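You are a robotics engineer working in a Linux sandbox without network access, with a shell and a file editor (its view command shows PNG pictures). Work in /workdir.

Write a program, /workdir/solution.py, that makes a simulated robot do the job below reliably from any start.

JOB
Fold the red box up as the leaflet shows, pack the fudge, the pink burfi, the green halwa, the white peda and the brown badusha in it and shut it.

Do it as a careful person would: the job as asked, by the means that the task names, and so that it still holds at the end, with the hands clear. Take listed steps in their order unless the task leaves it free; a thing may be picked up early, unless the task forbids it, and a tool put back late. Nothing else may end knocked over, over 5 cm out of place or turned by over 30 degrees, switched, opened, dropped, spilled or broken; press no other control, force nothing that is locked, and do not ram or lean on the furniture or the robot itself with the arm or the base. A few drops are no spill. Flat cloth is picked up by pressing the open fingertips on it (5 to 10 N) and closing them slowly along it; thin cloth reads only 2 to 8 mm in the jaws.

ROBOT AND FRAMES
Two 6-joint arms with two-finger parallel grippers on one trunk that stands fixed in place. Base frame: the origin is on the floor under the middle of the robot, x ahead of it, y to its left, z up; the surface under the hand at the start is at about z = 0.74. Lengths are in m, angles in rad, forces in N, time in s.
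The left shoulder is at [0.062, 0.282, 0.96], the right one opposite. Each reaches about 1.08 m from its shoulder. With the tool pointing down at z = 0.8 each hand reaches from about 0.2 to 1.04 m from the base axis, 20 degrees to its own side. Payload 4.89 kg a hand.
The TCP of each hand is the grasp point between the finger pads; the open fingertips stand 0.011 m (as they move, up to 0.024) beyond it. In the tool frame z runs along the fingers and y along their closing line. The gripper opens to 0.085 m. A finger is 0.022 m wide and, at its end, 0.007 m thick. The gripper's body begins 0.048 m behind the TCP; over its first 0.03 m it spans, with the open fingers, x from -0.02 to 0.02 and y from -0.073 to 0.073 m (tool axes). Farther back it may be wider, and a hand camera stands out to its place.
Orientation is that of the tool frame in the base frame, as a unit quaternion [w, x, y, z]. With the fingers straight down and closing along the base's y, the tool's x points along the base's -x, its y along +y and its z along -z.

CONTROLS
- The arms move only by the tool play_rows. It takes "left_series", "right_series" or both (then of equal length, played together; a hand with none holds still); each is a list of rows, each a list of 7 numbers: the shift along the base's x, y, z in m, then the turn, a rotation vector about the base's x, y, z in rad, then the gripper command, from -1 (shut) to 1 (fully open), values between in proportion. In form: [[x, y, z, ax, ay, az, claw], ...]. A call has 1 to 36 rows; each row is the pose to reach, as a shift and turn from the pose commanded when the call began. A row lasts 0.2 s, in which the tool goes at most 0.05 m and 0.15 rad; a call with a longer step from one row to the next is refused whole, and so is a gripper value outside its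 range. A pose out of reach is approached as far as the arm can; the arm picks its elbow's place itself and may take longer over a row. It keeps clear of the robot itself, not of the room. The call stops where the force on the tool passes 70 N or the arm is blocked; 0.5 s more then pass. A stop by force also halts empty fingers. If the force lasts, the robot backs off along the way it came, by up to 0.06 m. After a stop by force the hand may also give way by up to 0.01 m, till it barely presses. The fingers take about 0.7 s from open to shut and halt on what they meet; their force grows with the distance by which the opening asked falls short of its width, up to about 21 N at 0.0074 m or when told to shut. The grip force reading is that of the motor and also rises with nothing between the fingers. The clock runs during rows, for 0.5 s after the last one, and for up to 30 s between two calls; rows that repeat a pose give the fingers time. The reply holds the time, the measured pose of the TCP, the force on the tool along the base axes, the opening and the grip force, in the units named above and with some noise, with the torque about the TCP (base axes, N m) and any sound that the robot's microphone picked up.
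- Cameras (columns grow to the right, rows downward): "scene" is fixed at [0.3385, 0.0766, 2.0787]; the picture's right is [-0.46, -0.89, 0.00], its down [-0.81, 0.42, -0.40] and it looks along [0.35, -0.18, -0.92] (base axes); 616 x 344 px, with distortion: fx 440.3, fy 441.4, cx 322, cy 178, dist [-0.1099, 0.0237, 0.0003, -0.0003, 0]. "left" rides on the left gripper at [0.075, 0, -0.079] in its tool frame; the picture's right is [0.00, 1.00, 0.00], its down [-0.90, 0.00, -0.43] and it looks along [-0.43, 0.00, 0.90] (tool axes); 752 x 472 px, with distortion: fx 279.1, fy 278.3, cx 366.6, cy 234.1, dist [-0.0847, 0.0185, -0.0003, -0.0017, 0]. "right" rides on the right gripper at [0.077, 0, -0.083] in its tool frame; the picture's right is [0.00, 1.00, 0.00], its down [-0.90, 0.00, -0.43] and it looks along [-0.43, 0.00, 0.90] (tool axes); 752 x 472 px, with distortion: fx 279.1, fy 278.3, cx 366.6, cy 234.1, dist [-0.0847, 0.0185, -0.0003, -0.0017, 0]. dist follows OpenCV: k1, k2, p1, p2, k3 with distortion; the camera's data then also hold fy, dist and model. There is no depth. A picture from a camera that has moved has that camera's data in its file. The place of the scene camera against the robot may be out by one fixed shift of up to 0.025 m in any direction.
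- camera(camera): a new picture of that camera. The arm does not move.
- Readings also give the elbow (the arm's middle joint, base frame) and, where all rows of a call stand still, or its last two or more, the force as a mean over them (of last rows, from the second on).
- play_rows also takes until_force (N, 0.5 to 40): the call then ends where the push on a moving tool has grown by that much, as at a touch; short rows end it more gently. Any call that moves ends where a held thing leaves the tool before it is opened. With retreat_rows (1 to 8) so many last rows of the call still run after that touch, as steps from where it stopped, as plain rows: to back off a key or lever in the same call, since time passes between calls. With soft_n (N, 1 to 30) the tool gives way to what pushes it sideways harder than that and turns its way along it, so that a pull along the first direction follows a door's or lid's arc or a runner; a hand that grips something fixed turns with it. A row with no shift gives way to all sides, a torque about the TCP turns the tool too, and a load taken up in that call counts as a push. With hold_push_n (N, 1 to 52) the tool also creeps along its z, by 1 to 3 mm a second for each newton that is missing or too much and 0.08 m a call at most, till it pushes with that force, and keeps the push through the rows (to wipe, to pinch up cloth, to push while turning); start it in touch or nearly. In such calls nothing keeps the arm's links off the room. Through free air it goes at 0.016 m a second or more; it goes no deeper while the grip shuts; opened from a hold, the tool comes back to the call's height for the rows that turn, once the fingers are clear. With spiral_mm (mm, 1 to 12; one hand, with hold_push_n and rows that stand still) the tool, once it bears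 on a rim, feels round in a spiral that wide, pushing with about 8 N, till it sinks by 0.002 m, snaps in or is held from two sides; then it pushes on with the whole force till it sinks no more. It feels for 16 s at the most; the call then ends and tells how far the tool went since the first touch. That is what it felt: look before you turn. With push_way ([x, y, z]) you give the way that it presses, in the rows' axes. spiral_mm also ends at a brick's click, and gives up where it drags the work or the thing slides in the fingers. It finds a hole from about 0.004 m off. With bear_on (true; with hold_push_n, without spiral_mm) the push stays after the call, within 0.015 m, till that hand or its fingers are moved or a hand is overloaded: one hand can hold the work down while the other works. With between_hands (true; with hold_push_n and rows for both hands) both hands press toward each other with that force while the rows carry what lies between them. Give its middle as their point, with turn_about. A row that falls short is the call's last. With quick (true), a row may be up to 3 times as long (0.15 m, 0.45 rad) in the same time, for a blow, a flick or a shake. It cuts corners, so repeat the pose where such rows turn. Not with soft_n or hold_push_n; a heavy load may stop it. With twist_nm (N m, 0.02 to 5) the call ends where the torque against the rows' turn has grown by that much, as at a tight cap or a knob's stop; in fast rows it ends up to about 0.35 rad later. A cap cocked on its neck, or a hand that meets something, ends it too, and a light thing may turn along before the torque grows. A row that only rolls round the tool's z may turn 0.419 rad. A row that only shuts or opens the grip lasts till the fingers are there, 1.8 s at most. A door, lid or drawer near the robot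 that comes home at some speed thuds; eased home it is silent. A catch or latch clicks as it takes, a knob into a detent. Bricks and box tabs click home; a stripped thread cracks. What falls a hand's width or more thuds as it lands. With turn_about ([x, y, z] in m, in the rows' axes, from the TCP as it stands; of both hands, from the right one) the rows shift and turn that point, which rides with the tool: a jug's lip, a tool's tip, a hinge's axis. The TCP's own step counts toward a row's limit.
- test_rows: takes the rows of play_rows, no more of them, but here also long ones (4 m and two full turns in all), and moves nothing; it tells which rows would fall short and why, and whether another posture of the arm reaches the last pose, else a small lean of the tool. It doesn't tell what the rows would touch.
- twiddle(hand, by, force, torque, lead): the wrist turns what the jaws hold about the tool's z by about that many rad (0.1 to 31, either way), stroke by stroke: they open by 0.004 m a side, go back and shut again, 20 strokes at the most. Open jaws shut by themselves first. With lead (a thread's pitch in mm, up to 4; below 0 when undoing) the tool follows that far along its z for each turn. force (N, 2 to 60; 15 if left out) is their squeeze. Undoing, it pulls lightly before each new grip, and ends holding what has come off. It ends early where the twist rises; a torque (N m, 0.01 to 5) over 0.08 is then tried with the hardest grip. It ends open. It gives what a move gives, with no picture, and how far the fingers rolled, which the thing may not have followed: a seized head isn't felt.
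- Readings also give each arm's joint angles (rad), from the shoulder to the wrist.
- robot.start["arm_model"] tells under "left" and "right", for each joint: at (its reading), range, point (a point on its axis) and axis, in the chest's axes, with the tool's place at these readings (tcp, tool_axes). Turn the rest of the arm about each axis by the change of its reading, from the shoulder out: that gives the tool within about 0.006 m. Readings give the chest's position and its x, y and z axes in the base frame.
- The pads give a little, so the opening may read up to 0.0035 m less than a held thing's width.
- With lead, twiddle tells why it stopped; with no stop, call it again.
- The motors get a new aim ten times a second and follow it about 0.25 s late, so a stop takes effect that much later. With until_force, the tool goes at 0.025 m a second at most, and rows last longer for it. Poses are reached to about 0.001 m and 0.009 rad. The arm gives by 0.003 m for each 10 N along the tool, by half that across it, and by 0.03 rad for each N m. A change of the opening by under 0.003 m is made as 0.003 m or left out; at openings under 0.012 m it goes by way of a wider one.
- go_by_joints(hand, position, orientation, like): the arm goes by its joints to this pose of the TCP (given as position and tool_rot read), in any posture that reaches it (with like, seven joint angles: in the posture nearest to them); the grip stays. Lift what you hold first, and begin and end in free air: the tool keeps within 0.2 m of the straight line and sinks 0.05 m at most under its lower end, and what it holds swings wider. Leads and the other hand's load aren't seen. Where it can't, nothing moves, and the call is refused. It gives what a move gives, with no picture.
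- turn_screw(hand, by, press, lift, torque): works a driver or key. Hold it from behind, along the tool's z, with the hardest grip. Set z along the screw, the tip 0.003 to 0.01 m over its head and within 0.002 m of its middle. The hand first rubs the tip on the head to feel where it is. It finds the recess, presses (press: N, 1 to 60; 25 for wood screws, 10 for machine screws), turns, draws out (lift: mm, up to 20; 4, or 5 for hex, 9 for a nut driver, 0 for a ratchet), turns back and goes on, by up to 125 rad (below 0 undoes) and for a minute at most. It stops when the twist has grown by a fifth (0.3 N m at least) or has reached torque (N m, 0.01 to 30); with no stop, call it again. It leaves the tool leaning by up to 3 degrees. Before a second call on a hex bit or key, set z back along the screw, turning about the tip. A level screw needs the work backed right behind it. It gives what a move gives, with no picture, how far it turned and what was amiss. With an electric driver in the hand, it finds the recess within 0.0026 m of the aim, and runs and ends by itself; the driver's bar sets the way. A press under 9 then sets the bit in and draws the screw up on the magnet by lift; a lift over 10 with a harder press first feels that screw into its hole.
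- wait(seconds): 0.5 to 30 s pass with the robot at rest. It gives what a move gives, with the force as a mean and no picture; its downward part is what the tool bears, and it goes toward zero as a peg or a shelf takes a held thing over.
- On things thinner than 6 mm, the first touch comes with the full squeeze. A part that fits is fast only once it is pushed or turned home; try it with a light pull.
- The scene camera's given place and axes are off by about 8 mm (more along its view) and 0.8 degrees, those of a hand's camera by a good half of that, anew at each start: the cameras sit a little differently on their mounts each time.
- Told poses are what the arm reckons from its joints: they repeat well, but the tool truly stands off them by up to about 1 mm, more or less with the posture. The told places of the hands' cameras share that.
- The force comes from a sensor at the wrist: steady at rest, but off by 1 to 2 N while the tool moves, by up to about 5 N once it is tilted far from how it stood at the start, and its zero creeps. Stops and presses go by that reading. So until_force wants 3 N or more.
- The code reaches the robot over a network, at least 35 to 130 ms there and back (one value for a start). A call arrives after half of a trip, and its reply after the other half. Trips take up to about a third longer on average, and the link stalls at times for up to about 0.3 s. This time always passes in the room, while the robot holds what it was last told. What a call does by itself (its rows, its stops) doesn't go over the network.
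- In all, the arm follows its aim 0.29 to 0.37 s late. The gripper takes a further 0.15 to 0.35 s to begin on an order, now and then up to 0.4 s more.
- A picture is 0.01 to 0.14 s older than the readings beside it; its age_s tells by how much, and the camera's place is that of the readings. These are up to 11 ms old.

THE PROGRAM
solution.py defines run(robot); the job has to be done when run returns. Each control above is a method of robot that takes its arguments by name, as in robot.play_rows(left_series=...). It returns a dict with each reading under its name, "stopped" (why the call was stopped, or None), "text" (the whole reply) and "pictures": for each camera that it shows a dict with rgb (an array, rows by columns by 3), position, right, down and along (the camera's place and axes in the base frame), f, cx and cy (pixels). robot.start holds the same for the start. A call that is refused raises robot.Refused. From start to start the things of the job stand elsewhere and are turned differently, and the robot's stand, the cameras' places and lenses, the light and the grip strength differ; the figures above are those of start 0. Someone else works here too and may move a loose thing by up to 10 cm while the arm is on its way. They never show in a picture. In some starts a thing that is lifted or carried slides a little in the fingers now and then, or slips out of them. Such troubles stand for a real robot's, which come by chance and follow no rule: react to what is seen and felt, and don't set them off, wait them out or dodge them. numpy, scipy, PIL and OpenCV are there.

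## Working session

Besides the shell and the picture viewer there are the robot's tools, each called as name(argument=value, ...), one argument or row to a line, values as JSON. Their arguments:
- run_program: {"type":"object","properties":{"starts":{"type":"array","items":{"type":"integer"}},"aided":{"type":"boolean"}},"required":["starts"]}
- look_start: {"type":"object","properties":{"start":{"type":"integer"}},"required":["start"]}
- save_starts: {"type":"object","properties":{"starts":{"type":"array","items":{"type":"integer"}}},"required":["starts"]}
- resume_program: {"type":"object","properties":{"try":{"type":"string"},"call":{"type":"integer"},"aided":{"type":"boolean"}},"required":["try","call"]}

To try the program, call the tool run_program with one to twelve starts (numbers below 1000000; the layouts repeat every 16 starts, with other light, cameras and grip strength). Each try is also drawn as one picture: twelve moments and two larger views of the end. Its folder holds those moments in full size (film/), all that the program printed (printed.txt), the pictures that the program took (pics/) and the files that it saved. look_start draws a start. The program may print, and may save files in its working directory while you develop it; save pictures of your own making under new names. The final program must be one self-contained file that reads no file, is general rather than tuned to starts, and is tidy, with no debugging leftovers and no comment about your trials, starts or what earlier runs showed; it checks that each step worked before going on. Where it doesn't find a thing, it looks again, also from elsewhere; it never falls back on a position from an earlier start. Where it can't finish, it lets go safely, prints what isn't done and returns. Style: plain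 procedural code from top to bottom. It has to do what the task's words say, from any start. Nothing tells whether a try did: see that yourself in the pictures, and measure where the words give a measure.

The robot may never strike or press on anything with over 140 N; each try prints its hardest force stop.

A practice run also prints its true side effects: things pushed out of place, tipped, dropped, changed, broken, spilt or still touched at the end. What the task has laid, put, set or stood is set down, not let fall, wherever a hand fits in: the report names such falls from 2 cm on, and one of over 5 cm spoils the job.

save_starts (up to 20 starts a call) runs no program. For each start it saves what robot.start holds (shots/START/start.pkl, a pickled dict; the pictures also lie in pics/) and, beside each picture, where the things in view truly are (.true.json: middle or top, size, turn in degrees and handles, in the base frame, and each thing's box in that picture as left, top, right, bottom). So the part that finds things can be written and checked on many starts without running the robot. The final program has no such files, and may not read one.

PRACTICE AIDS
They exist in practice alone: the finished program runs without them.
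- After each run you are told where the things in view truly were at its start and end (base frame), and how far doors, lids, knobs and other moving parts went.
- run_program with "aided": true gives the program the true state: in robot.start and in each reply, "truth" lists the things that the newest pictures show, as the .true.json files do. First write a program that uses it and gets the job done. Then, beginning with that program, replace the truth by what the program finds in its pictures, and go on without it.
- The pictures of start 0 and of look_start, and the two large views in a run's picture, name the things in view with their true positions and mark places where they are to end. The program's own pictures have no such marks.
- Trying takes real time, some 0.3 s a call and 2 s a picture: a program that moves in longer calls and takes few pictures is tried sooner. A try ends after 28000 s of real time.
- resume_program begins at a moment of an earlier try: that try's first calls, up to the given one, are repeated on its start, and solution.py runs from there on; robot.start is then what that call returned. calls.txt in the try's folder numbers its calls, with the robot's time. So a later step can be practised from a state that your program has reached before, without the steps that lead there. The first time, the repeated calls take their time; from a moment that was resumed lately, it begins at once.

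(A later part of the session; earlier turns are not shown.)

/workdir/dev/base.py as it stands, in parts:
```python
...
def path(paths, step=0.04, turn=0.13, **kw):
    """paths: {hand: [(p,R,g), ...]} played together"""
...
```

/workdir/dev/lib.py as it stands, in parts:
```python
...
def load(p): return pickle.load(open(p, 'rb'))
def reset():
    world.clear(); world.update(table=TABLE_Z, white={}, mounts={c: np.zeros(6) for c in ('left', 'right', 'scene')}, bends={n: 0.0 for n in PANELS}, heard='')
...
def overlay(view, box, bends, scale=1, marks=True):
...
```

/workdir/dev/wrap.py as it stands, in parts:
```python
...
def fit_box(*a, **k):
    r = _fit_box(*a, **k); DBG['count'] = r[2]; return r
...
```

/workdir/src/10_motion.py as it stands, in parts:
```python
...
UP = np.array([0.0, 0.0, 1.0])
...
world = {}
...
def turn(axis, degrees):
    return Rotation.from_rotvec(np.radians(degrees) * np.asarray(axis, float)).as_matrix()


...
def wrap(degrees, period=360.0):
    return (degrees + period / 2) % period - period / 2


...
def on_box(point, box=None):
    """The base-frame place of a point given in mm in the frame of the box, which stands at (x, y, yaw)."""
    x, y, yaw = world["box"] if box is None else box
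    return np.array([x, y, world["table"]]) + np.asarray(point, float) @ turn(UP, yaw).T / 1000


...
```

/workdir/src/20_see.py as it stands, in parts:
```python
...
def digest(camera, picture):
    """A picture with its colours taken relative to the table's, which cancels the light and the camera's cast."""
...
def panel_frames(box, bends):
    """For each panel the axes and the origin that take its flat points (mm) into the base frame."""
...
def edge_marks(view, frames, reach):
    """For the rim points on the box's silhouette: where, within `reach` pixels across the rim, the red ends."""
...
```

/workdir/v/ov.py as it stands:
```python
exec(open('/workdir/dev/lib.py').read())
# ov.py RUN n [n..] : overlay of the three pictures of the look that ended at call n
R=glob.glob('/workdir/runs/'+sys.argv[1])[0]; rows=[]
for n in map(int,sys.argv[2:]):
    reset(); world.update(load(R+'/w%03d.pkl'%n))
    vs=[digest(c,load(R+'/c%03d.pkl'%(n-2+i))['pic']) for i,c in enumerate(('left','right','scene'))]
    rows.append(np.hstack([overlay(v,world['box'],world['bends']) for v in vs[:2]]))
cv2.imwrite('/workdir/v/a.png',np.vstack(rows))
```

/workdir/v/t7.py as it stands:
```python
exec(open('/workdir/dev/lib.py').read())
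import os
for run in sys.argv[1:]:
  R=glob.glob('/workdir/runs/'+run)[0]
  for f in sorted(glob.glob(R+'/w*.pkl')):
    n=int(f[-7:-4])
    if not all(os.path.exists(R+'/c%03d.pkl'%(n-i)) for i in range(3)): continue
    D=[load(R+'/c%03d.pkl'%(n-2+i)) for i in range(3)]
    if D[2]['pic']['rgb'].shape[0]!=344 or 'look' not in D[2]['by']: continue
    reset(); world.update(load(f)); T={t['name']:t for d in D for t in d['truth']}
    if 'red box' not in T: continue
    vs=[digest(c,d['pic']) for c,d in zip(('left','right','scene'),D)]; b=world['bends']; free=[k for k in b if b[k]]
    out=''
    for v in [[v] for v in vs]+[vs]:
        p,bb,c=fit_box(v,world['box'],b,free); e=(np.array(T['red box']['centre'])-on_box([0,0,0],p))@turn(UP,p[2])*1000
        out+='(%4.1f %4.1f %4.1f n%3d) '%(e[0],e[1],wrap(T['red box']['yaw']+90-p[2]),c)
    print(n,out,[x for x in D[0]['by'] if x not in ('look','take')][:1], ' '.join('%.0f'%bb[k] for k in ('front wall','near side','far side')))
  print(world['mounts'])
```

```bash
cd /workdir && cat > v/t8.py <<'EOF'
exec(open('/workdir/dev/lib.py').read())
import os
def errs(R, mounts):
    out=[]
    for f in sorted(glob.glob(R+'/w*.pkl')):
        n=int(f[-7:-4])
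        if n<46 or not all(os.path.exists(R+'/c%03d.pkl'%(n-i)) for i in range(3)): continue
        D=[load(R+'/c%03d.pkl'%(n-2+i)) for i in range(3)]
        if D[2]['pic']['rgb'].shape[0]!=344 or 'look' not in D[2]['by']: continue
        reset(); world.update(load(f)); world['mounts']=dict(mounts); T={t['name']:t for d in D for t in d['truth']}
        vs=[digest(c,d['pic']) for c,d in zip(('left','right','scene'),D)]; b=world['bends']; free=[k for k in b if b[k]]
        row=[]
        for v in [[v] for v in vs]+[vs]:
            p,bb,c=fit_box(v,world['box'],b,free); e=(np.array(T['red box']['centre'])-on_box([0,0,0],p))@turn(UP,p[2])*1000
            row+=[e[0],e[1],wrap(T['red box']['yaw']+90-p[2])]
        out.append(row)
    out=np.array(out); print(' mean',out.mean(0)); print(' std ',out.std(0))
for run in sys.argv[1:]:
    R=glob.glob('/workdir/runs/'+run)[0]
    reset(); world.update(load(R+'/w045.pkl'))
    D=[load(R+'/c%03d.pkl'%n) for n in (39,40,41,43,44,45)]
    vs=[digest(c,d['pic']) for c,d in zip(('left','right','scene')*2,D)]
    T={t['name']:t for d in D for t in d['truth']}
    for it in range(6):
        world['box'],_,c=fit_box(vs,world['box'],world['bends'],calibrate=('left','right','scene'))
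        p=world['box'];e=(np.array(T['red box']['centre'])-on_box([0,0,0],p))@turn(UP,p[2])*1000
        print(it,c,e[:2],wrap(T['red box']['yaw']+90-p[2]),world['mounts']['left'],world['mounts']['right'])
    fr=panel_frames(world['box'],world['bends'])
    print([len(edge_marks(v,fr,4)[0]) for v in vs])
    cv2.imwrite('/workdir/v/a.png',np.vstack([np.hstack([overlay(vs[i+j],world['box'],world['bends']) for j in (0,1)]) for i in (0,3)]))
    m=world['mounts']; errs(R,m)
EOF
python3 v/t8.py 042_start7 042_start8
```

```text
0 1137 [-0.89  0.02] 0.3089543511705699 [ 1.38  0.15 -2.93 -0.14  0.18  0.05] [-6.21  0.04 -2.91  0.    0.28  0.29]
1 1137 [-0.9   0.02] 0.3087115115731365 [ 1.39  0.13 -2.92 -0.14  0.18  0.05] [-6.21  0.04 -2.91  0.    0.28  0.29]
2 1137 [-0.9   0.02] 0.3087089313506226 [ 1.39  0.13 -2.92 -0.14  0.18  0.05] [-6.21  0.04 -2.91  0.    0.28  0.29]
3 1137 [-0.9   0.02] 0.30874302296535916 [ 1.39  0.13 -2.92 -0.14  0.18  0.05] [-6.21  0.04 -2.91  0.    0.28  0.29]
4 1137 [-0.9   0.02] 0.3081451815179719 [ 1.39  0.13 -2.92 -0.14  0.18  0.05] [-6.21  0.03 -2.91  0.    0.28  0.29]
5 1137 [-0.9   0.02] 0.30867064707683767 [ 1.38  0.14 -2.93 -0.14  0.18  0.05] [-6.21  0.04 -2.91  0.    0.28  0.29]
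[130, 109, 299, 209, 236, 198]
 mean [-0.98  0.74  0.03 -0.77 -0.08  0.22 -0.4   0.4   0.14 -0.7   0.38  0.12]
 std  [1.14 0.86 0.54 0.26 0.97 0.28 0.64 0.4  0.28 0.29 0.7  0.37]
0 1041 [-0.54  1.31] -0.35663967972095634 [-3.58 -0.51 -5.06  0.15  0.15  0.03] [-4.01  3.55  0.46 -0.77  0.31  0.56]
1 1039 [-0.54  1.32] -0.3571358699185794 [-3.58 -0.5  -5.06  0.15  0.15  0.03] [-4.02  3.55  0.46 -0.77  0.32  0.56]
2 1040 [-0.54  1.31] -0.3563725595188316 [-3.59 -0.5  -5.05  0.15  0.15  0.03] [-4.01  3.55  0.46 -0.77  0.31  0.56]
3 1041 [-0.54  1.32] -0.35639070154752517 [-3.59 -0.51 -5.06  0.15  0.15  0.03] [-4.02  3.56  0.46 -0.77  0.32  0.56]
4 1040 [-0.54  1.32] -0.3568346826103834 [-3.59 -0.51 -5.07  0.15  0.15  0.03] [-4.02  3.55  0.46 -0.77  0.32  0.56]
5 1040 [-0.54  1.32] -0.3566427815562747 [-3.59 -0.52 -5.07  0.15  0.15  0.03] [-4.01  3.55  0.46 -0.77  0.31  0.56]
[130, 106, 250, 229, 229, 153]
 mean [-0.38  1.3   0.04 -0.34  0.34  0.06 -0.89  0.82 -0.02 -0.42  0.76 -0.05]
 std  [0.97 0.69 0.4  0.38 1.2  0.34 1.26 0.32 0.35 0.33 0.66 0.4 ]
```

```bash
cd /workdir && ./lg 042_start8 111 175; echo ======; ./lg 043_start8 1 115
```

```text
  LOOK n308 s0.012 err(-0.1 0.4 y-0.4) RBE 72/81 
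153 t235 travel<reach_for r(49.6 14.5 9.9) F(-0.9 -0.3 -0.4) box=(-0 0 2 y-0 t0) 
154 t236 feel<hold r(49.6 14.6 5.5) F(-0.2 -1.8 0.4) box=(-0 0 1 y-0 t0) STOP 6 (right hand): touch
155 t238 bear_down<hold r(49.8 15.0 4.9) F(-1.0 -12.2 39.2) 
156 t240 bear_down<hold r(49.8 15.1 4.9) F(-1.7 -5.0 39.8) 
  LOOK n259 s0.010 err(-1.1 -0.7 y-0.6) LFE 70/79 
160 t242 travel<raise_edge l(-200.6 -0.2 8.0) F(-0.7 0.8 1.0) box=(-1 -1 1 y-1 t0) 
161 t244 feel<raise_edge l(-200.2 0.1 4.3) F(-1.4 1.1 1.8) STOP 6 (left hand): touch
162 t246 feel<raise_edge l(-195.7 -0.3 4.3) F(-2.5 0.4 2.2) STOP 6 (left hand): touch
163 t248 raise_edge<raise_front l(-194.2 -0.2 4.3) F(-14.2 1.2 4.5) box=(-1 0 1 y-1 t0) 
164 t249 raise_edge<raise_front l(-192.8 -0.5 11.2) F(-14.9 -0.0 1.4) box=(-0 0 1 y-1 t0) IW=4 WT=4 
165 t250 raise_edge<raise_front l(-189.6 -0.5 20.2) F(-12.7 -0.5 2.5) IW=9 WT=9 
166 t252 raise_edge<raise_front l(-185.7 -0.5 28.7) F(-15.5 -1.1 5.5) IW=15 WT=14 
167 t254 raise_edge<raise_front l(-180.6 -0.2 36.1) F(-13.4 -1.2 6.5) IW=24 WT=15 
168 t255 raise_edge<raise_front l(-173.5 -0.1 43.3) F(-11.5 -1.7 8.7) box=(1 0 1 y-1 t0) IW=39 WT=12 
169 t256 raise_edge<raise_front l(-165.3 -0.4 48.3) F(-8.5 -0.5 10.5) IW=55 WT=9 
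170 t259 raise_edge<raise_front l(-205.7 -0.4 44.8) F(-0.7 0.7 0.9) IW=24 WT=0 
171 t261 raise_front<persist l(-214.9 0.4 9.8) F(-1.5 0.4 0.1) 
172 t269 raise_front<persist l(-65.2 0.3 82.1) F(-2.9 1.4 1.7) IW=37 WT=7 FW=92 RFE=97 LFE=97 
173 t272 raise_front<persist l(-144.9 0.9 60.3) F(-1.6 0.8 -0.1) IW=25 WT=1 FW=44 RFE=80 LFE=79 
174 t274 raise_front<persist l(-165.2 0.2 56.4) F(-1.9 0.3 -0.2) w34.8 g0.0 
175 t276 let_up<let_go r(49.1 10.1 32.4) F(-0.4 -0.5 -0.7) box=(-0 -3 2 y-1 t0) FW=43 
176 t280 overlook<expect r(60.0 59.9 200.1) F(0.2 -0.7 0.2) 
  LOOK n392 s0.019 err(-0.3 0.4 y0.0) FW 56/43 IW 0/25 RBE 90/81 
180 t284 reach_for<roll_front r(83.8 0.7 123.2) F(0.3 -0.3 0.1) w85.3 g0.0 box=(-0 0 2 y0 t0) 
  LOOK n379 s0.009 err(0.1 -1.0 y-0.2) RFE 88/80 RBE 93/81 
184 t286 travel<reach_for r(84.6 -0.1 69.7) F(0.2 -0.2 0.7) w85.3 g0.1 box=(0 -1 2 y-0 t0) 
185 t291 feel<roll_front r(84.4 1.7 45.9) F(0.7 -0.7 3.8) w87.5 g0.1 box=(0 -1 1 y-0 t0) LBE=78 FW=42 RFE=81 LS=82 STOP 22 (right hand): touch
186 t293 bear_down<roll_front r(84.5 0.7 36.6) F(0.4 -3.3 12.0) w88.0 g0.0 RBE=80 RFE=88 LS=92 RS=92 
187 t294 bear_down<roll_front r(84.3 1.7 35.7) F(0.7 -0.6 16.4) w88.0 g0.1 box=(0 -1 2 y-0 t0) LBE=79 
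  LOOK n278 s0.009 err(0.1 0.3 y-0.6) RBE 100/80 
191 t303 roll_front l(-77.0 1.5 64.0) F(-4.3 2.8 3.0) w48.8 g0.1 box=(0 0 1 y-1 t0) WT=13 IW=48 RBE=81 FW=90 RFE=90 LFE=90 
192 t308 roll_front l(-73.8 1.2 34.2) F(-0.8 1.8 0.9) w19.2 g3.0 box=(0 0 2 y-1 t0) WT=37 IW=119 STOP 19 (left hand): the held thing left the tool; the commanded pose is 
193 t309 set_jaws<roll_front l(-76.3 0.7 33.2) F(-6.9 -0.0 1.4) w11.5 g37.1 box=(1 0 1 y-1 t0) WT=41 IW=130 FW=91 LBE=80 RBE=82 
194 t311 set_jaws<roll_front l(-75.2 0.8 34.6) F(1.5 -0.2 2.8) w15.2 g1.4 WT=40 IW=123 FW=90 
195 t313 roll_front l(-75.8 -3.4 14.3) F(5.3 1.3 6.2) w15.2 g2.8 IW=128 FW=91 WT=43 
196 t314 set_jaws<roll_front l(-78.9 -3.8 11.4) F(-0.7 3.0 3.3) w9.2 g40.0 box=(0 0 1 y-1 t0) IW=124 WT=55 LBE=79 RBE=81 
197 t316 let_up<click_front r(83.9 0.1 90.3) F(0.2 -0.6 0.1) w85.3 g0.0 box=(0 0 2 y0 t0) IW=122 WT=58 LBE=78 RBE=80 
  LOOK n243 s0.007 err(-0.3 0.9 y0.0) WT 82/58 IW 95/122 RBE 108/80 
201 t320 travel<click_front r(-78.6 45.1 68.1) F(-0.3 -1.0 -2.1) box=(-0 1 2 y0 t0) IW=121 FW=90 
202 t322 feel<click_front r(-78.6 44.6 58.8) F(0.6 -0.9 -0.7) box=(-0 -0 2 y0 t0) WT=59 STOP 9 (right hand): touch
203 t324 bear_down<click_front r(-78.2 45.3 57.5) F(2.3 -7.5 23.9) box=(-0 1 2 y0 t0) IW=120 WT=60 
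204 t326 bear_down<click_front r(-78.0 45.4 57.4) F(0.7 -1.3 24.5) IW=119 
205 t327 set_jaws<click_front l(-78.8 -3.1 11.9) F(-1.1 0.7 1.2) w14.0 g0.1 IW=108 WT=70 LS=88 RS=88 
206 t328 set_jaws<click_front l(-79.1 -3.4 12.1) F(-3.3 -0.3 1.5) w9.2 g39.7 IW=110 
207 t330 set_jaws<click_front l(-78.3 -4.0 13.2) F(-0.6 1.0 0.5) w40.0 g0.0 IW=95 WT=85 LS=89 RS=89 heard: click, click
208 t332 let_up<click_front r(-78.3 42.9 107.7) F(-0.5 -1.0 -2.0) box=(-1 -0 2 y0 t0) WT=84 
209 t335 overlook r(59.9 60.2 200.2) F(-0.8 -0.1 0.3) 
  LOOK n310 s0.014 err(-0.7 1.4 y0.3) RBE 108/80 LFE 81/90 
======
1 t337 overlook<bring_over r(200.4 60.0 199.9) F(0.3 -0.8 1.0) box=(-1 1 2 y0 t0) IW=95 FW=90 WT=84 RFE=90 LFE=90 RS=89 LS=89 RBE=80 LBE=78 
  LOOK n383 s0.007 err(-1.7 1.5 y0.3) LFE 81/90 
  SWEET fudge err(0.0 -0.5 y-2) at(-586 39 15 t0) burfi err(-1.0 3.0 y-6) at(-537 67 14 t0) halwa err(-1.0 0.0 y7) at(-484 85 14 t0)  peda err(-5.5 6.0 y0) at(-435 112 13
5 t342 reach_for<pinch_front l(-78.7 -0.2 114.1) F(-0.8 0.7 0.6) w30.0 g0.0 box=(-2 1 2 y0 t0) 
  LOOK n423 s0.006 err(-1.8 1.2 y0.3) LFE 81/90 
9 t344 travel<reach_for l(-78.3 -0.4 14.6) F(-0.3 0.7 1.3) w30.0 g0.0 
10 t346 set_jaws<pinch_front l(-78.4 -0.1 13.7) F(-0.3 0.9 1.1) w9.2 g40.0 box=(0 0 2 y0 t0) IW=97 
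  LOOK n369 s0.008 err(-1.7 0.7 y0.3) LFE 81/90 
14 t351 drag_box<bring_over l(-218.2 -0.3 14.0) F(-0.4 0.7 0.9) w9.2 g40.0 box=(-140 -1 2 y-1 t0) 
15 t0 take<look CAM left box=(-2 1 2 y0 t0) 
  LOOK n418 s0.005 err(-2.5 1.2 y0.3) LFE 81/90 
place [  0.645  -0.055 -90.5  ] [  0.645  -0.056 -90.337]
18 t354 set_jaws<let_go l(-81.0 -0.1 15.1) F(-0.7 0.6 0.7) w30.0 g0.0 box=(-3 1 2 y0 t0) WT=82 
19 t355 let_up<let_go l(-80.7 -0.1 75.1) F(-0.3 0.5 0.8) w30.0 g0.1 
20 t358 reach_for<hold l(164.2 0.0 111.7) F(-0.1 0.8 0.2) 
  LOOK n484 s0.011 err(-1.6 0.7 y0.6) LFE 81/90 
24 t360 travel<reach_for l(164.7 0.2 11.4) F(-0.4 0.8 -0.2) box=(-2 1 2 y1 t0) 
25 t362 feel<hold l(164.6 0.2 5.8) F(-0.5 0.7 1.5) STOP 8 (left hand): touch
26 t364 bear_down<hold l(164.7 0.1 4.5) F(-9.9 -9.5 43.5) 
27 t366 bear_down<hold l(164.6 0.1 4.6) F(-3.1 -3.2 44.0) 
  LOOK n406 s0.002 err(-2.0 0.5 y0.6) LFE 81/90 
31 t371 travel<raise_edge r(235.3 -124.2 7.7) F(-0.1 -1.3 -0.2) box=(-2 0 2 y1 t0) 
32 t373 feel<raise_edge r(235.8 -124.6 1.7) F(-1.3 -0.8 1.1) STOP 6 (right hand): touch
33 t374 feel<raise_edge r(235.4 -123.9 1.8) F(0.3 -0.9 0.9) STOP 2 (right hand): touch
34 t375 raise_edge<fold_wing r(235.3 -118.5 1.9) F(1.3 -11.5 3.7) 
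35 t377 raise_edge<fold_wing r(236.1 -117.0 6.4) F(1.9 -12.8 -1.6) RW=6 
36 t378 raise_edge<fold_wing r(236.3 -114.5 12.0) F(2.9 -14.7 -1.7) RW=14 
37 t380 raise_edge<fold_wing r(236.4 -110.9 18.8) F(4.9 -16.4 1.7) RW=24 
38 t381 raise_edge<fold_wing r(236.6 -106.7 25.7) F(5.6 -15.1 4.3) RW=35 
39 t383 raise_edge<fold_wing r(236.2 -100.6 32.2) F(5.1 -12.7 5.2) RW=47 
40 t385 raise_edge<fold_wing r(235.1 -129.1 31.1) F(-0.4 -1.1 -0.4) RW=20 
41 t388 travel<over_fold r(240.3 -134.1 4.6) F(-0.2 -0.8 -0.2) 
42 t392 feel<over_fold r(240.2 -119.6 4.6) F(-0.4 -1.9 -0.3) STOP 13 (right hand): touch
43 t396 over_fold<fold_wing r(239.6 -43.9 7.3) F(1.0 -8.7 9.6) RW=172 
44 t400 over_fold<fold_wing r(239.6 -106.5 69.8) F(0.0 -0.7 -0.6) RW=90 
45 t402 overlook<expect r(199.7 60.1 201.2) F(0.2 -1.2 0.0) 
  LOOK n282 s0.066 err(-1.8 1.2 y-0.3) RW 90/90 LFE 81/90 
49 t407 travel<raise_edge r(235.1 124.4 6.2) F(-0.4 -1.0 -0.2) box=(-2 1 2 y-0 t0) 
50 t409 feel<raise_edge r(235.6 124.5 1.8) F(-0.7 -1.2 0.1) STOP 6 (right hand): touch
51 t410 feel<raise_edge r(235.3 121.6 1.8) F(-0.9 0.2 0.7) STOP 5 (right hand): touch
52 t412 raise_edge<fold_wing r(235.7 119.6 3.0) F(-0.2 12.6 -0.3) LW=2 
53 t413 raise_edge<fold_wing r(236.5 117.8 9.4) F(2.4 12.8 -1.4) LW=11 
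54 t415 raise_edge<fold_wing r(237.0 115.0 15.9) F(4.1 14.3 0.6) LW=20 
55 t416 raise_edge<fold_wing r(237.0 111.1 23.7) F(3.7 13.6 3.5) LW=32 
56 t418 raise_edge<fold_wing r(237.2 106.3 29.1) F(3.8 13.0 5.6) LW=42 
57 t419 raise_edge<fold_wing r(236.9 100.8 34.6) F(2.0 12.1 8.6) LW=52 
58 t421 raise_edge<fold_wing r(234.6 127.6 28.7) F(-0.3 -0.9 -1.1) LW=23 
59 t425 travel<over_fold r(239.8 134.0 6.2) F(-0.1 -0.9 -0.6) 
60 t427 feel<over_fold r(240.3 121.4 5.6) F(-0.7 -0.6 0.1) LW=24 STOP 11 (right hand): touch
61 t432 over_fold<fold_wing r(239.6 46.3 7.9) F(0.3 3.2 5.6) LW=172 
62 t436 over_fold<fold_wing r(239.4 108.6 70.6) F(-0.4 -1.2 -1.0) LW=90 
63 t437 overlook<expect r(199.7 59.8 200.9) F(-0.3 -0.4 0.1) 
  LOOK n290 s0.064 err(-2.2 0.3 y0.4) LW 90/90 LFE 81/90 
67 t441 travel<raise_edge r(336.9 0.4 6.3) F(0.4 -0.9 0.2) box=(-2 0 2 y0 t0) 
68 t443 feel<raise_edge r(337.6 0.3 0.0) F(-0.2 -0.5 1.0) STOP 6 (right hand): touch
69 t444 feel<raise_edge r(331.9 0.3 -0.1) F(0.4 -0.6 1.1) STOP 6 (right hand): touch
70 t446 raise_edge<fold_flap r(330.5 0.6 -0.1) F(15.2 -0.7 1.1) 
71 t448 raise_edge<fold_flap r(329.6 0.7 6.5) F(15.5 0.2 0.8) FLAP=9 
72 t449 raise_edge<fold_flap r(327.4 0.8 14.0) F(17.4 -1.6 3.0) FLAP=20 
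73 t450 raise_edge<fold_flap r(324.5 0.5 21.1) F(14.2 -1.2 4.9) FLAP=30 
74 t452 raise_edge<fold_flap r(320.1 0.6 27.1) F(12.4 -1.4 6.4) FLAP=40 
75 t454 raise_edge<fold_flap r(314.8 0.8 32.7) F(10.0 -2.6 7.9) FLAP=51 
76 t455 raise_edge<fold_flap r(342.8 -0.0 29.3) F(-0.1 -0.8 1.0) FLAP=22 
77 t459 travel<over_fold r(347.5 0.4 5.5) F(0.8 -0.6 0.1) 
78 t462 feel<over_fold r(334.4 0.5 5.6) F(0.1 -0.5 0.6) STOP 12 (right hand): touch
79 t467 over_fold<fold_flap r(291.4 -0.2 30.2) F(3.4 -0.3 -0.1) FLAP=98 
80 t470 over_fold<fold_flap r(320.9 0.0 70.0) F(0.0 -0.3 -0.2) FLAP=51 
81 t474 overlook<expect r(199.4 59.9 200.4) F(0.7 -0.2 0.3) 
  LOOK n272 s0.061 err(-3.0 0.5 y0.3) FLAP 53/51 LFE 81/90 
85 t476 let_up<let_go l(160.2 -2.6 22.6) F(-0.7 1.0 -0.3) box=(-6 -2 2 y0 t0) 
86 t479 reach_for<pinch_front l(-78.2 -0.4 114.0) F(-0.7 1.2 1.3) w30.0 g0.1 
  LOOK n434 s0.006 err(-2.9 0.8 y0.4) LFE 81/90 
90 t481 travel<reach_for l(-78.4 -0.5 14.3) F(-0.5 0.9 1.0) w30.0 g0.0 box=(-3 1 2 y0 t0) 
91 t483 set_jaws<pinch_front l(-78.4 -0.1 13.2) F(-0.4 1.0 1.0) w9.2 g40.2 box=(0 1 2 y0 t0) IW=99 
  LOOK n368 s0.009 err(-2.3 0.8 y0.4) LFE 81/90 
95 t487 travel<crimp_ear r(112.0 -56.5 19.0) F(-0.2 -0.5 0.9) w46.0 g0.1 box=(-2 1 2 y0 t0) 
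96 t492 crimp_ear<raise_back_wall r(48.0 -73.1 18.8) F(4.9 -0.2 0.6) w8.0 g39.5 box=(-4 1 2 y0 t0) RBE=172 RS=90 
97 t496 crimp_ear<raise_back_wall r(100.2 -55.8 74.3) F(0.3 -0.4 -0.4) w46.7 g0.1 box=(-2 1 2 y0 t0) RBE=91 
98 t498 travel<crimp_ear r(111.9 56.9 19.3) F(0.1 -1.0 0.7) w46.7 g0.0 
99 t503 crimp_ear<raise_back_wall r(63.3 84.1 22.5) F(45.7 23.0 2.6) w2.5 g35.0 box=(-17 3 3 y4 t1) LBE=138 BW=-1 LS=90 
100 t507 crimp_ear<raise_back_wall r(99.9 56.5 74.9) F(0.3 -0.2 -0.1) w46.5 g0.0 box=(-2 1 2 y0 t0) LBE=79 BW=0 LS=91 
101 t509 travel<raise_back_wall r(251.9 -72.6 51.3) F(-1.4 -1.0 -1.7) w30.5 g0.1 
102 t510 raise_back_wall<persist r(214.5 -72.1 18.2) F(-0.8 -0.9 -1.9) w30.5 g0.0 
103 t512 set_jaws<raise_back_wall r(213.4 -71.9 17.4) F(-1.1 -0.4 -1.9) w2.7 g34.7 
104 t520 raise_back_wall<persist r(59.8 -71.7 133.7) F(5.7 -1.1 11.0) w2.7 g34.3 box=(-4 1 2 y-1 t0) IW=100 WT=81 LID=-2 
105 t523 raise_back_wall<persist r(138.2 -72.1 119.1) F(-4.1 -0.2 -0.8) w2.7 g34.6 box=(-0 -0 2 y0 t0) LID=16 
106 t525 set_jaws<raise_back_wall r(137.8 -71.7 120.1) F(-0.2 -1.2 -0.1) w30.0 g0.2 box=(-2 1 2 y0 t0) LID=0 LS=89 
107 t529 raise_back_wall<persist r(300.2 -40.4 239.9) F(0.4 -1.0 -0.2) 
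108 t531 set_jaws<let_go l(-80.6 -0.8 14.0) F(-0.7 0.6 0.7) w30.0 g0.1 box=(-2 1 1 y0 t0) WT=79 
109 t533 let_up<let_go l(-81.4 -0.7 73.9) F(-0.9 0.8 0.5) w30.0 g0.0 
  LOOK n534 s0.003 err(-2.4 1.1 y0.4) BW 35/0 LID -2/0 LFE 81/90 LBE 93/79 
113 t537 pick_sweet<pack_sweet l(-451.1 32.9 57.9) F(0.3 0.3 0.2) w68.0 g0.0 BW=33 LBE=84 
  SWEET fudge err(-1.0 -0.5 y0) at(-452 34 15 t0) 
116 t538 pick_sweet<pack_sweet l(-451.6 32.4 41.7) F(0.4 0.3 0.5) w68.0 g0.1 
117 t540 pick_sweet<pack_sweet l(-450.9 31.9 13.5) F(0.2 0.7 0.2) w68.0 g0.0 
118 t541 set_jaws<pick_sweet l(-450.9 32.0 10.8) F(0.4 0.5 1.3) w54.8 g2.3 
119 t548 pack_sweet<persist l(0.5 -1.2 76.2) F(0.1 0.5 -0.3) w54.8 g2.3 
  LOOK n415 s0.003 err(-2.2 0.7 y0.5) LFE 81/90 LBE 93/84 
123 t550 pack_sweet<persist l(0.7 -1.7 25.9) F(0.2 0.1 -0.1) w54.8 g2.1 
124 t554 pack_sweet<persist l(1.0 -1.3 10.6) F(0.2 0.3 0.3) w54.8 g1.6 
125 t555 set_jaws<pack_sweet l(0.8 -1.5 11.1) F(0.2 0.4 0.7) w62.5 g0.0 
126 t557 pack_sweet<persist l(0.8 -1.9 80.5) F(0.3 0.3 -0.1) w62.5 g0.1 
  SWEET fudge err(1.0 -1.0 y-5) at(1 -1 14 t0) 
130 t560 pick_sweet<pack_sweet l(-406.0 62.0 54.8) F(0.9 0.4 0.4) w48.5 g0.0 
  SWEET burfi err(-1.5 1.0 y-1) at(-403 62 14 t0) 
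133 t562 pick_sweet<pack_sweet l(-403.4 61.2 36.8) F(-0.0 0.5 0.9) w48.5 g0.0 
134 t564 pick_sweet<pack_sweet l(-403.9 61.5 9.9) F(0.4 0.8 0.3) w48.5 g0.1 
135 t566 set_jaws<pick_sweet l(-403.9 61.4 8.3) F(0.5 0.6 0.3) w36.0 g8.2 
136 t572 pack_sweet<persist l(52.0 0.9 72.8) F(0.5 0.7 0.0) w36.0 g8.1 
  LOOK n413 s0.008 err(-1.9 0.8 y0.4) LFE 81/90 LBE 93/84 
140 t575 pack_sweet<persist l(51.6 0.6 23.3) F(0.8 0.3 0.4) w36.0 g8.2 
141 t578 pack_sweet<persist l(51.8 1.0 9.9) F(0.3 0.5 -0.1) w36.0 g8.5 
142 t579 set_jaws<pack_sweet l(51.8 1.0 10.4) F(0.1 0.4 0.1) w42.5 g0.1 
143 t581 pack_sweet<persist l(51.6 0.6 76.4) F(0.6 0.1 -0.1) w42.5 g0.1 
  SWEET burfi err(-1.0 -1.0 y-2) at(52 1 13 t0) 
```

```bash
cd /workdir && python3 v/t7.py 043_start8 2>&1 | cut -c1-200; python3 v/ov.py 043_start8 94 112
```

```text
4 (-0.9  1.6  0.3 n 68) (-1.8  1.1  0.3 n182) ( 1.8  3.0 -0.3 n170) (-1.7  1.5  0.3 n380)  ['overlook'] 88 90 86
8 (-0.5  1.2  0.5 n146) (-1.9  1.0  0.4 n181) ( 1.9  3.4 -0.4 n138) (-1.8  1.2  0.3 n430)  ['reach_for'] 88 90 86
13 (-0.7  1.0  0.5 n 64) (-1.8  0.2  0.4 n193) ( 1.7  1.9 -0.1 n166) (-1.6  0.7  0.3 n366)  ['pinch_front'] 89 90 86
17 (-4.2  1.2  0.3 n 54) (-2.6  0.6  0.4 n158) (-2.1  0.6  0.6 n224) (-2.5  1.2  0.3 n433)  ['drag_box'] 88 90 85
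23 (-1.1  1.6  0.5 n141) (-2.4  1.2  0.4 n152) (-2.0  0.4  0.6 n197) (-1.6  0.7  0.6 n483)  ['reach_for'] 86 89 86
30 (-1.3  1.6  0.5 n 71) (-2.4  0.9  0.4 n150) (-1.9  0.3  0.7 n191) (-2.0  0.5  0.6 n408)  ['hold'] 85 89 86
48 (-2.5  2.8 -0.7 n 74) (-1.5  1.1 -0.2 n142) (-0.7  1.5 -0.6 n 76) (-1.8  1.2 -0.3 n280)  ['overlook'] 86 95 86
66 (-3.0  2.0  0.0 n 72) (-1.8  0.2  0.5 n143) ( 7.7  1.4 -0.5 n103) (-2.2  0.3  0.4 n293)  ['overlook'] 88 95 86
84 (-2.8  2.0  0.0 n 72) (-2.7 -0.3  0.5 n138) ( 5.6  1.6 -0.5 n 93) (-2.9  0.5  0.3 n279)  ['overlook'] 85 98 86
89 (-2.6  0.8  0.6 n150) (-2.8  0.4  0.5 n183) ( 4.3  3.4 -1.1 n145) (-2.9  0.8  0.5 n435)  ['reach_for'] 87 91 86
94 (-1.2  1.0  0.6 n 56) (-2.4  0.5  0.5 n189) (-1.0  3.2 -1.1 n163) (-2.3  0.8  0.4 n365)  ['pinch_front'] 88 90 86
112 (-1.5  1.1  0.5 n128) (-1.9  0.8  0.3 n253) (-2.8  1.3  0.4 n187) (-2.5  1.1  0.4 n532)  ['raise_back_wall'] 87 90 85
122 (-2.3  1.8  0.5 n 58) (-2.2  1.0  0.3 n239) (-4.2  0.9  0.6 n145) (-2.1  0.8  0.4 n437)  ['pack_sweet'] 87 88 85
139 ( 0.7  3.1 -0.3 n 13) (-2.3  1.0  0.3 n227) (-2.5  1.7  0.2 n189) (-2.0  0.8  0.3 n413)  ['pack_sweet'] 87 90 86
156 (-0.6  1.4  0.5 n 55) (-1.9  0.9  0.4 n246) (-5.9  1.1  0.6 n175) (-0.7  1.0  0.4 n477)  ['pack_sweet'] 88 89 85
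173 (-2.0  0.6  0.6 n 88) (-1.9  0.9  0.3 n247) (-2.5  1.7  0.3 n181) (-1.6  0.6  0.5 n476)  ['pack_sweet'] 88 88 85
190 (-1.8  1.4  0.5 n 67) (-2.0  0.5  0.4 n217) (-5.1  1.3  0.5 n139) (-2.5  0.9  0.4 n447)  ['pack_sweet'] 87 88 86
{'left': array([-3.58, -0.5 , -5.06,  0.15,  0.15,  0.03]), 'right': array([-4.02,  3.55,  0.46, -0.77,  0.32,  0.56]), 'scene': array([ 5.85,  7.1 ,  5.07, -0.83,  0.38, -0.07])}
```

View /workdir/v/a.png

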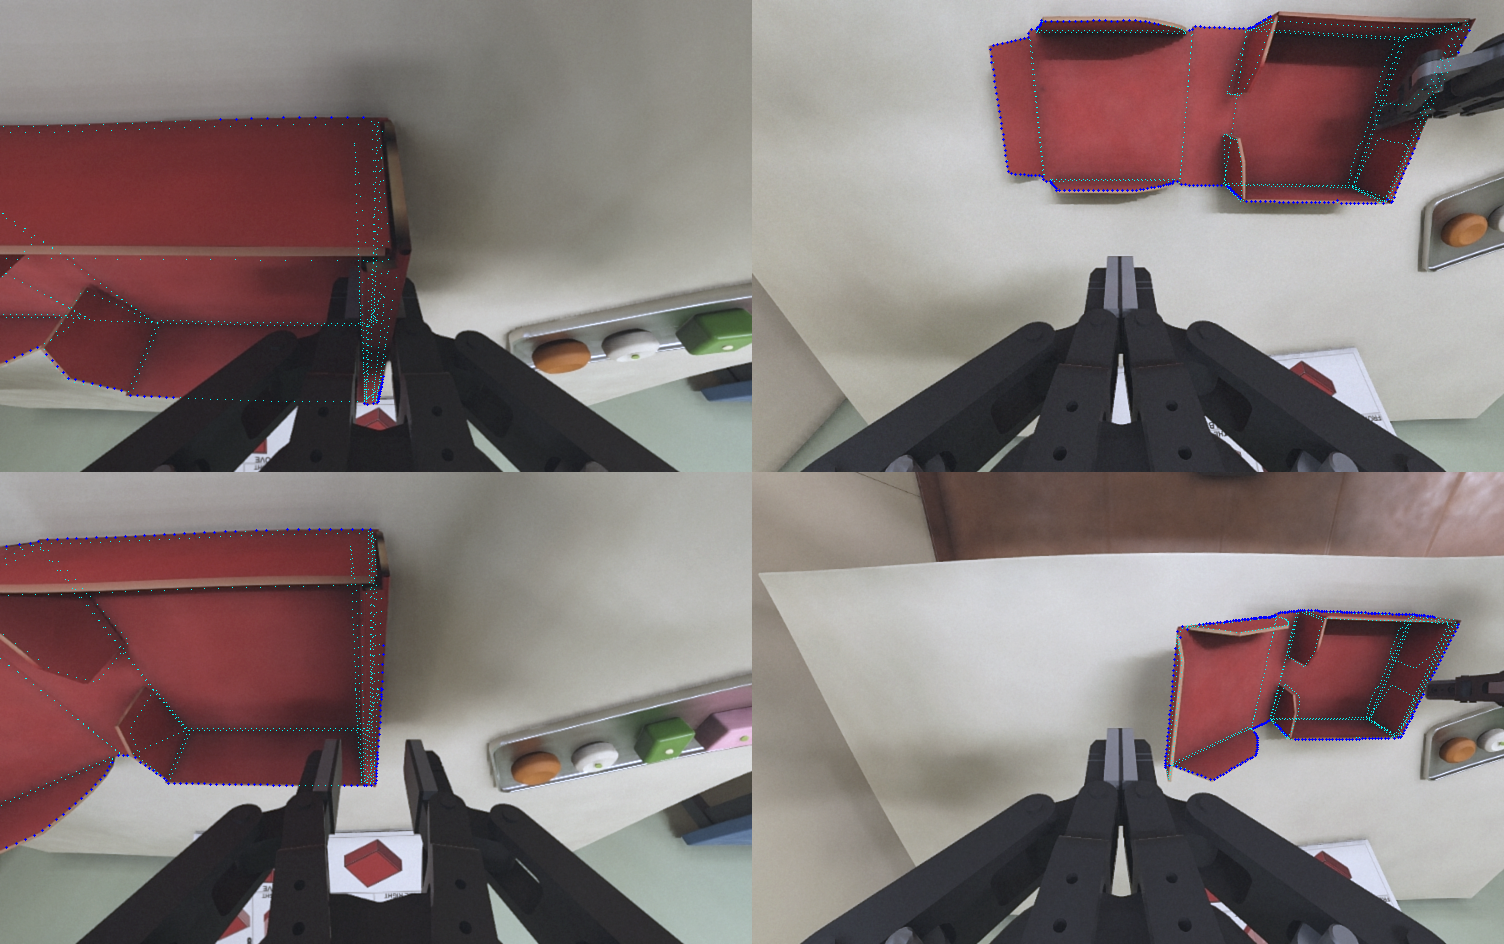

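```bash
cd /workdir && sed -e "s/free=\[k for k in b if b\[k\]\]/b.update({'front wall':90,'wall top':84,'inner wall':96,'near side':89,'far side':89,'near front ear':90,'far front ear':90}); free=[k for k in b if b[k] and 'front' not in k and 'side' not in k and k not in ('wall top','inner wall')]/" v/t7.py > v/t9.py && python3 v/t9.py 043_start8 2>&1 | cut -c1-200
```

```text
4 (-0.1  1.5  0.3 n 50) (-1.7  0.7  0.4 n164) ( 1.6 -1.4  0.8 n159) (-0.6  1.4  0.2 n302)  ['overlook'] 90 89 89
8 (-0.0  1.2  0.5 n121) (-1.8  0.9  0.4 n154) ( 1.4 -1.1  0.8 n123) (-0.4  1.1  0.4 n347)  ['reach_for'] 90 89 89
13 (-0.5  0.9  0.5 n 60) (-1.6 -0.2  0.5 n164) ( 1.5 -2.4  1.0 n152) (-0.8  0.6  0.3 n328)  ['pinch_front'] 90 89 89
17 (-0.4  1.2  0.3 n 42) (-2.6 -0.4  0.7 n123) (-2.1 -1.8  1.1 n190) (-2.3  1.1  0.3 n326)  ['drag_box'] 90 89 89
23 (-1.3 -0.1  0.9 n107) (-2.4  0.7  0.5 n132) (-1.5 -1.3  1.0 n150) (-1.6 -0.1  0.8 n366)  ['reach_for'] 90 89 89
30 (-1.3  1.6  0.5 n 71) (-2.4  0.3  0.5 n134) (-1.5 -0.4  0.8 n142) (-1.9  0.3  0.7 n343)  ['hold'] 90 89 89
48 (-2.5  2.9 -0.7 n 74) (-1.3 -0.1  0.0 n124) ( 3.4 -2.6  1.2 n 66) (-1.6  1.1 -0.3 n220)  ['overlook'] 90 89 89
66 (-2.9  2.0  0.0 n 72) (-1.6 -2.0  0.9 n122) ( 3.1 -3.4  1.6 n 74) (-1.9  0.2  0.5 n210)  ['overlook'] 90 89 89
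84 (-2.8  2.0  0.0 n 72) (-2.4 -1.3  0.7 n103) ( 2.9 -2.4  1.2 n 74) (-2.7  0.4  0.4 n215)  ['overlook'] 90 89 89
89 (-0.4  0.8  0.8 n115) (-1.2  0.3  0.6 n156) ( 0.6 -1.4  0.0 n130) (-0.5  0.7  0.5 n362)  ['reach_for'] 90 89 89
94 (-0.3  0.9  0.5 n 52) (-1.1  0.1  0.7 n165) ( 0.9 -2.0  0.3 n127) (-0.6  0.7  0.4 n292)  ['pinch_front'] 90 89 89
112 ( 0.2  1.1  0.5 n 89) ( 0.1  0.4  0.4 n200) ( 2.4 -1.9  1.0 n165) ( 0.1  1.0  0.4 n442)  ['raise_back_wall'] 90 89 89
122 ( 0.7 -2.4  2.0 n 41) ( 0.0  0.5  0.4 n194) ( 0.5  1.7  0.2 n137) ( 0.1  0.6  0.7 n362)  ['pack_sweet'] 90 89 89
139 ( 0.8  3.2 -0.3 n 13) (-0.3  0.6  0.4 n197) ( 1.9 -0.4  0.7 n171) (-0.1  0.5  0.4 n357)  ['pack_sweet'] 90 89 89
156 (-0.6  1.6  0.6 n 38) ( 0.0  0.5  0.4 n191) (-4.2  1.2  0.4 n171) (-0.5  0.7  0.4 n393)  ['pack_sweet'] 90 89 89
173 (-0.0  0.4  0.7 n 81) ( 0.0  0.4  0.4 n195) ( 1.6  1.6  0.2 n169) ( 0.0  0.4  0.6 n427)  ['pack_sweet'] 90 89 89
190 ( 0.3  1.4  0.6 n 51) ( 0.1  0.5  0.4 n217) (-6.5  0.9  0.6 n160) ( 0.2  0.4  0.5 n352)  ['pack_sweet'] 90 89 89
{'left': array([-3.58, -0.5 , -5.06,  0.15,  0.15,  0.03]), 'right': array([-4.02,  3.55,  0.46, -0.77,  0.32,  0.56]), 'scene': array([ 5.85,  7.1 ,  5.07, -0.83,  0.38, -0.07])}
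```

```bash
cd /workdir && grep -h "held thing" runs/042_start8/*.txt | cut -c1-400 | head -3; ./lg 039_start3 | tail -42; ./lg 043_start8 143 | tail -32
```

```text
192 t308 roll_front l(-73.8 1.2 34.2) F(-0.8 1.8 0.9) w19.2 g3.0 box=(0 0 2 y-1 t0) WT=37 IW=119 STOP 19 (left hand): the held thing left the tool; the commanded pose is now the measured one
21 t506 travel<sweep_lid r(325.5 0.0 40.3) F(0.4 -0.3 0.7) 
22 t513 sweep_lid r(78.4 0.6 187.9) F(1.3 -0.3 0.0) box=(-2 0 2 y1 t0) FLAP=49 LID=12 LW=91 
23 t518 sweep_lid r(14.3 0.0 95.8) F(1.1 -1.4 0.1) box=(-2 1 1 y1 t0) LID=58 BW=91 
24 t0 see CAM right 
25 t0 see CAM scene 
26 t522 tuck_flap l(-42.9 0.5 150.6) F(-0.6 0.4 0.1) w48.8 g0.1 box=(-7 0 1 y1 t0) LID=56 RBE=93 
27 t0 see<tuck_flap CAM left 
28 t0 see<tuck_flap CAM scene 
29 t524 tuck_flap l(-47.4 0.3 111.1) F(-0.1 0.1 1.5) w48.8 g0.2 box=(2 1 2 y1 t0) LID=65 FLAP=51 
30 t0 see<tuck_flap CAM left box=(2 1 1 y1 t0) 
31 t0 see<tuck_flap CAM scene 
32 t527 tuck_flap r(115.2 0.3 34.2) F(1.0 -0.5 -0.8) box=(3 1 1 y1 t0) BW=90 
33 t529 tuck_flap r(95.1 0.0 33.8) F(2.2 -0.8 -1.0) box=(3 1 2 y1 t0) FLAP=52 
34 t0 see<tuck_flap CAM right box=(3 1 1 y1 t0) 
35 t0 see<tuck_flap CAM scene 
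36 t530 tuck_flap l(-47.7 0.3 107.1) F(-1.1 -0.2 2.5) w46.0 g0.7 box=(2 1 1 y1 t0) FLAP=64 LID=66 
37 t0 see<tuck_flap CAM scene 
38 t532 tuck_flap l(-47.5 0.3 103.2) F(-2.4 0.1 2.4) w43.6 g1.0 FLAP=72 BW=89 LID=68 
39 t0 see<tuck_flap CAM scene 
40 t534 tuck_flap l(-47.3 -0.1 98.9) F(-3.5 -0.2 2.6) w40.7 g1.7 box=(1 1 1 y1 t0) FLAP=82 BW=88 LID=71 
41 t0 see<tuck_flap CAM scene 
42 t536 tuck_flap l(-46.2 0.6 97.0) F(-4.0 -0.4 3.1) w38.5 g1.8 FLAP=89 BW=86 RBE=92 LID=74 
43 t0 see<tuck_flap CAM scene 
44 t538 tuck_flap l(-45.4 0.6 93.4) F(-4.6 -0.4 3.4) w36.3 g1.5 FLAP=98 RBE=90 LID=75 
45 t0 see<tuck_flap CAM scene 
46 t539 tuck_flap l(-47.9 0.1 84.6) F(-4.5 -0.7 3.1) w36.1 g1.2 box=(1 1 2 y1 t0) FLAP=100 RBE=89 LID=78 
47 t0 see<tuck_flap CAM scene box=(1 1 1 y1 t0) 
48 t541 tuck_flap l(-49.8 0.0 75.2) F(-5.2 -0.8 3.2) w36.1 g1.4 LID=82 
49 t0 see<tuck_flap CAM scene 
50 t543 tuck_flap l(-53.0 0.5 84.3) F(-0.3 -0.2 0.4) w40.0 g0.2 box=(0 1 2 y1 t0) FLAP=92 
51 t0 see<tuck_flap CAM left 
52 t0 see<tuck_flap CAM scene 
53 t549 feel<tuck_flap l(-52.2 -0.1 57.3) F(0.9 0.1 3.1) w40.0 g0.1 box=(-1 1 2 y1 t0) BW=88 FLAP=86 RBE=90 LID=94 STOP 22 (left hand): touch
54 t0 see<tuck_flap CAM left 
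55 t0 see<tuck_flap CAM scene 
56 t552 let_up<tuck_flap l(-53.3 0.2 141.4) F(-0.4 0.2 0.3) w40.0 g0.0 
57 t0 see<tuck_flap CAM left LW=90 
58 t0 see<tuck_flap CAM scene 
59 t553 tuck_flap r(125.3 0.2 134.0) F(0.8 -0.9 -1.5) 
60 t0 see<tuck_flap CAM right 
61 t0 see<tuck_flap CAM scene 
62 t0 see CAM scene 
185 t633 pick_sweet<pack_sweet l(-247.4 126.1 10.7) F(0.3 0.2 0.2) w58.0 g0.0 
186 t635 set_jaws<pick_sweet l(-247.4 126.3 9.6) F(0.1 0.6 0.5) w46.0 g5.5 
187 t639 pack_sweet<persist l(1.9 42.3 74.2) F(-0.4 0.4 0.1) w46.0 g5.4 
  LOOK n429 s0.034 err(-2.4 0.7 y0.5) LFE 81/90 LBE 93/84 
191 t642 pack_sweet<persist l(1.7 43.3 24.2) F(0.3 -0.1 0.2) w46.0 g4.7 box=(-2 1 1 y0 t0) 
192 t645 pack_sweet<persist l(2.0 43.1 10.0) F(0.4 0.6 0.1) w46.0 g4.8 
193 t646 set_jaws<pack_sweet l(1.9 42.9 11.3) F(0.3 0.6 0.5) w52.5 g0.1 
194 t648 pack_sweet<persist l(1.6 42.8 79.0) F(0.2 0.8 -0.3) w52.5 g0.1 
  SWEET dusha err(-4.5 -1.0 y0) at(2 44 13 t0) 
```

```bash
cd /workdir && ls runs/039_start3 | head -50 | tr '\n' ' '; python3 - <<'EOF'
import pickle,cv2,numpy as np
R='/workdir/runs/039_start3/'
ims=[]
for n in (24,27,30,51,57,60):
    im=pickle.load(open(R+'c%03d.pkl'%n,'rb'))['pic']['rgb'][:,:,::-1]
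    ims.append(cv2.resize(np.ascontiguousarray(im),(564,354)))
cv2.imwrite('/workdir/v/a.png',np.vstack([np.hstack(ims[:3]),np.hstack(ims[3:])]))
EOF
```

```text
c001.pkl c007.pkl c008.pkl c013.pkl c014.pkl c018.pkl c019.pkl c024.pkl c025.pkl c027.pkl c028.pkl c030.pkl c031.pkl c034.pkl c035.pkl c037.pkl c039.pkl c041.pkl c043.pkl c045.pkl c047.pkl c049.pkl c051.pkl c052.pkl c054.pkl c055.pkl c057.pkl c058.pkl c060.pkl c061.pkl c062.pkl calls.txt film film.png log.txt pics printed.txt solution.py 
```

View /workdir/v/a.png

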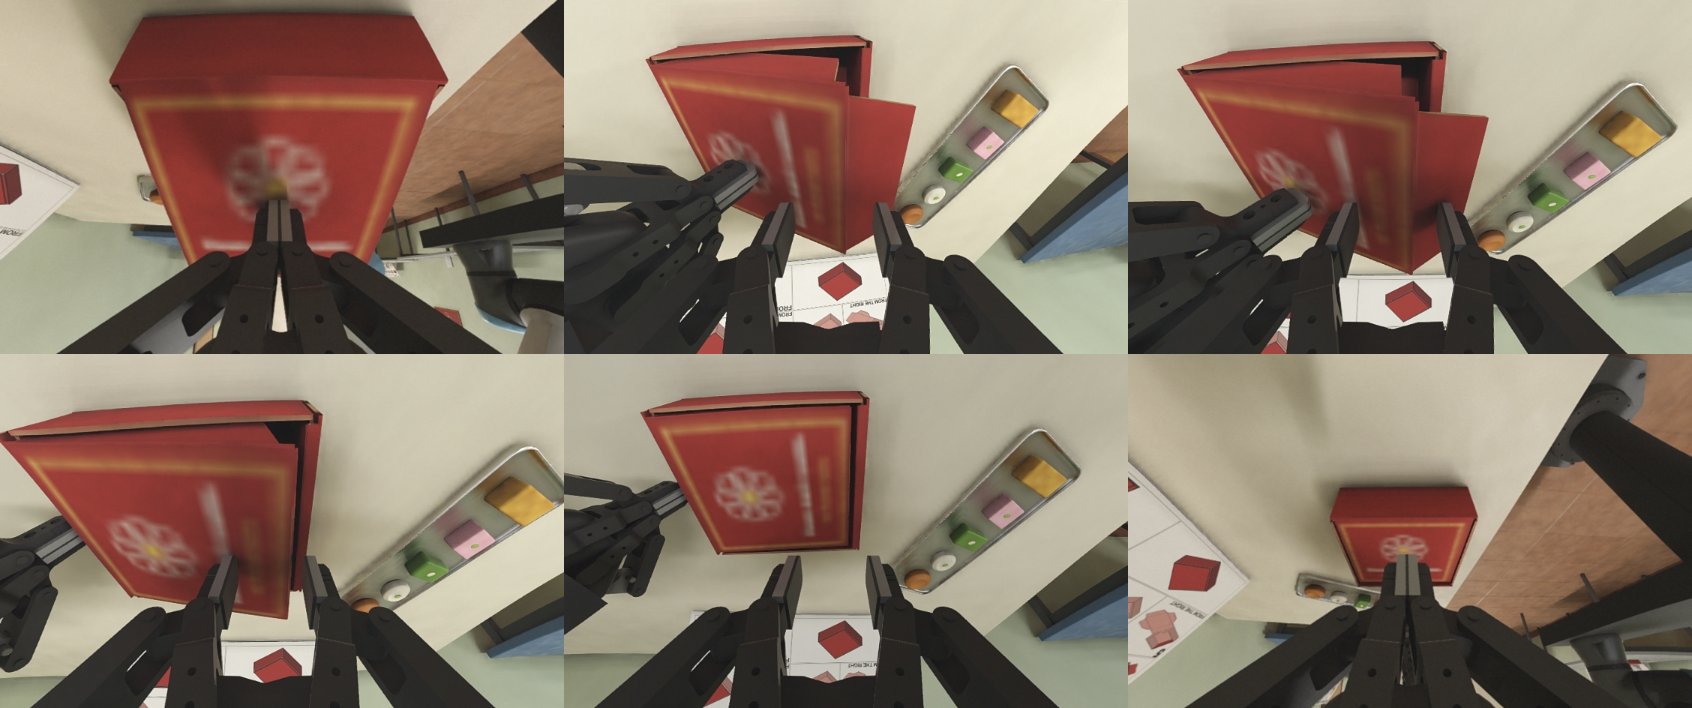

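```bash
cd /workdir && for d in runs/041_* runs/042_* runs/043_*; do echo $d $(stat -c %y $d/solution.py | cut -c12-19) $(ls -tr $d/*.pkl | head -1 | xargs stat -c %y | cut -c12-19) $(ls -t $d/*.pkl | head -1 | xargs stat -c %y | cut -c12-19) $(stat -c %y $d/film.png | cut -c12-19) $(du -sh $d | cut -f1); done; df -h /workdir | tail -1; tail -3 runs/043_start8/calls.txt | cut -c1-200
```

```text
runs/041_start0 15:22:03 15:22:03 15:22:20 00:00:00 17M
runs/041_start1 15:22:02 15:22:03 15:22:18 00:00:00 18M
runs/041_start10 15:22:25 15:22:26 15:22:44 00:00:00 18M
runs/041_start13 15:22:02 15:22:03 15:22:20 00:00:00 18M
runs/041_start6 15:22:25 15:22:26 15:22:41 00:00:00 17M
runs/041_start8 15:22:03 15:22:03 15:22:19 00:00:00 18M
runs/042_start7 15:29:45 15:29:51 15:45:56 00:00:00 140M
runs/042_start8 15:29:50 15:29:58 15:42:44 00:00:00 112M
runs/043_start8 15:50:08 16:02:46 16:14:22 00:00:00 101M
/dev/vda        252G  2.4G   79G   3% /
407 648.3 s camera
408 648.5 s camera
409 648.6 s camera
```

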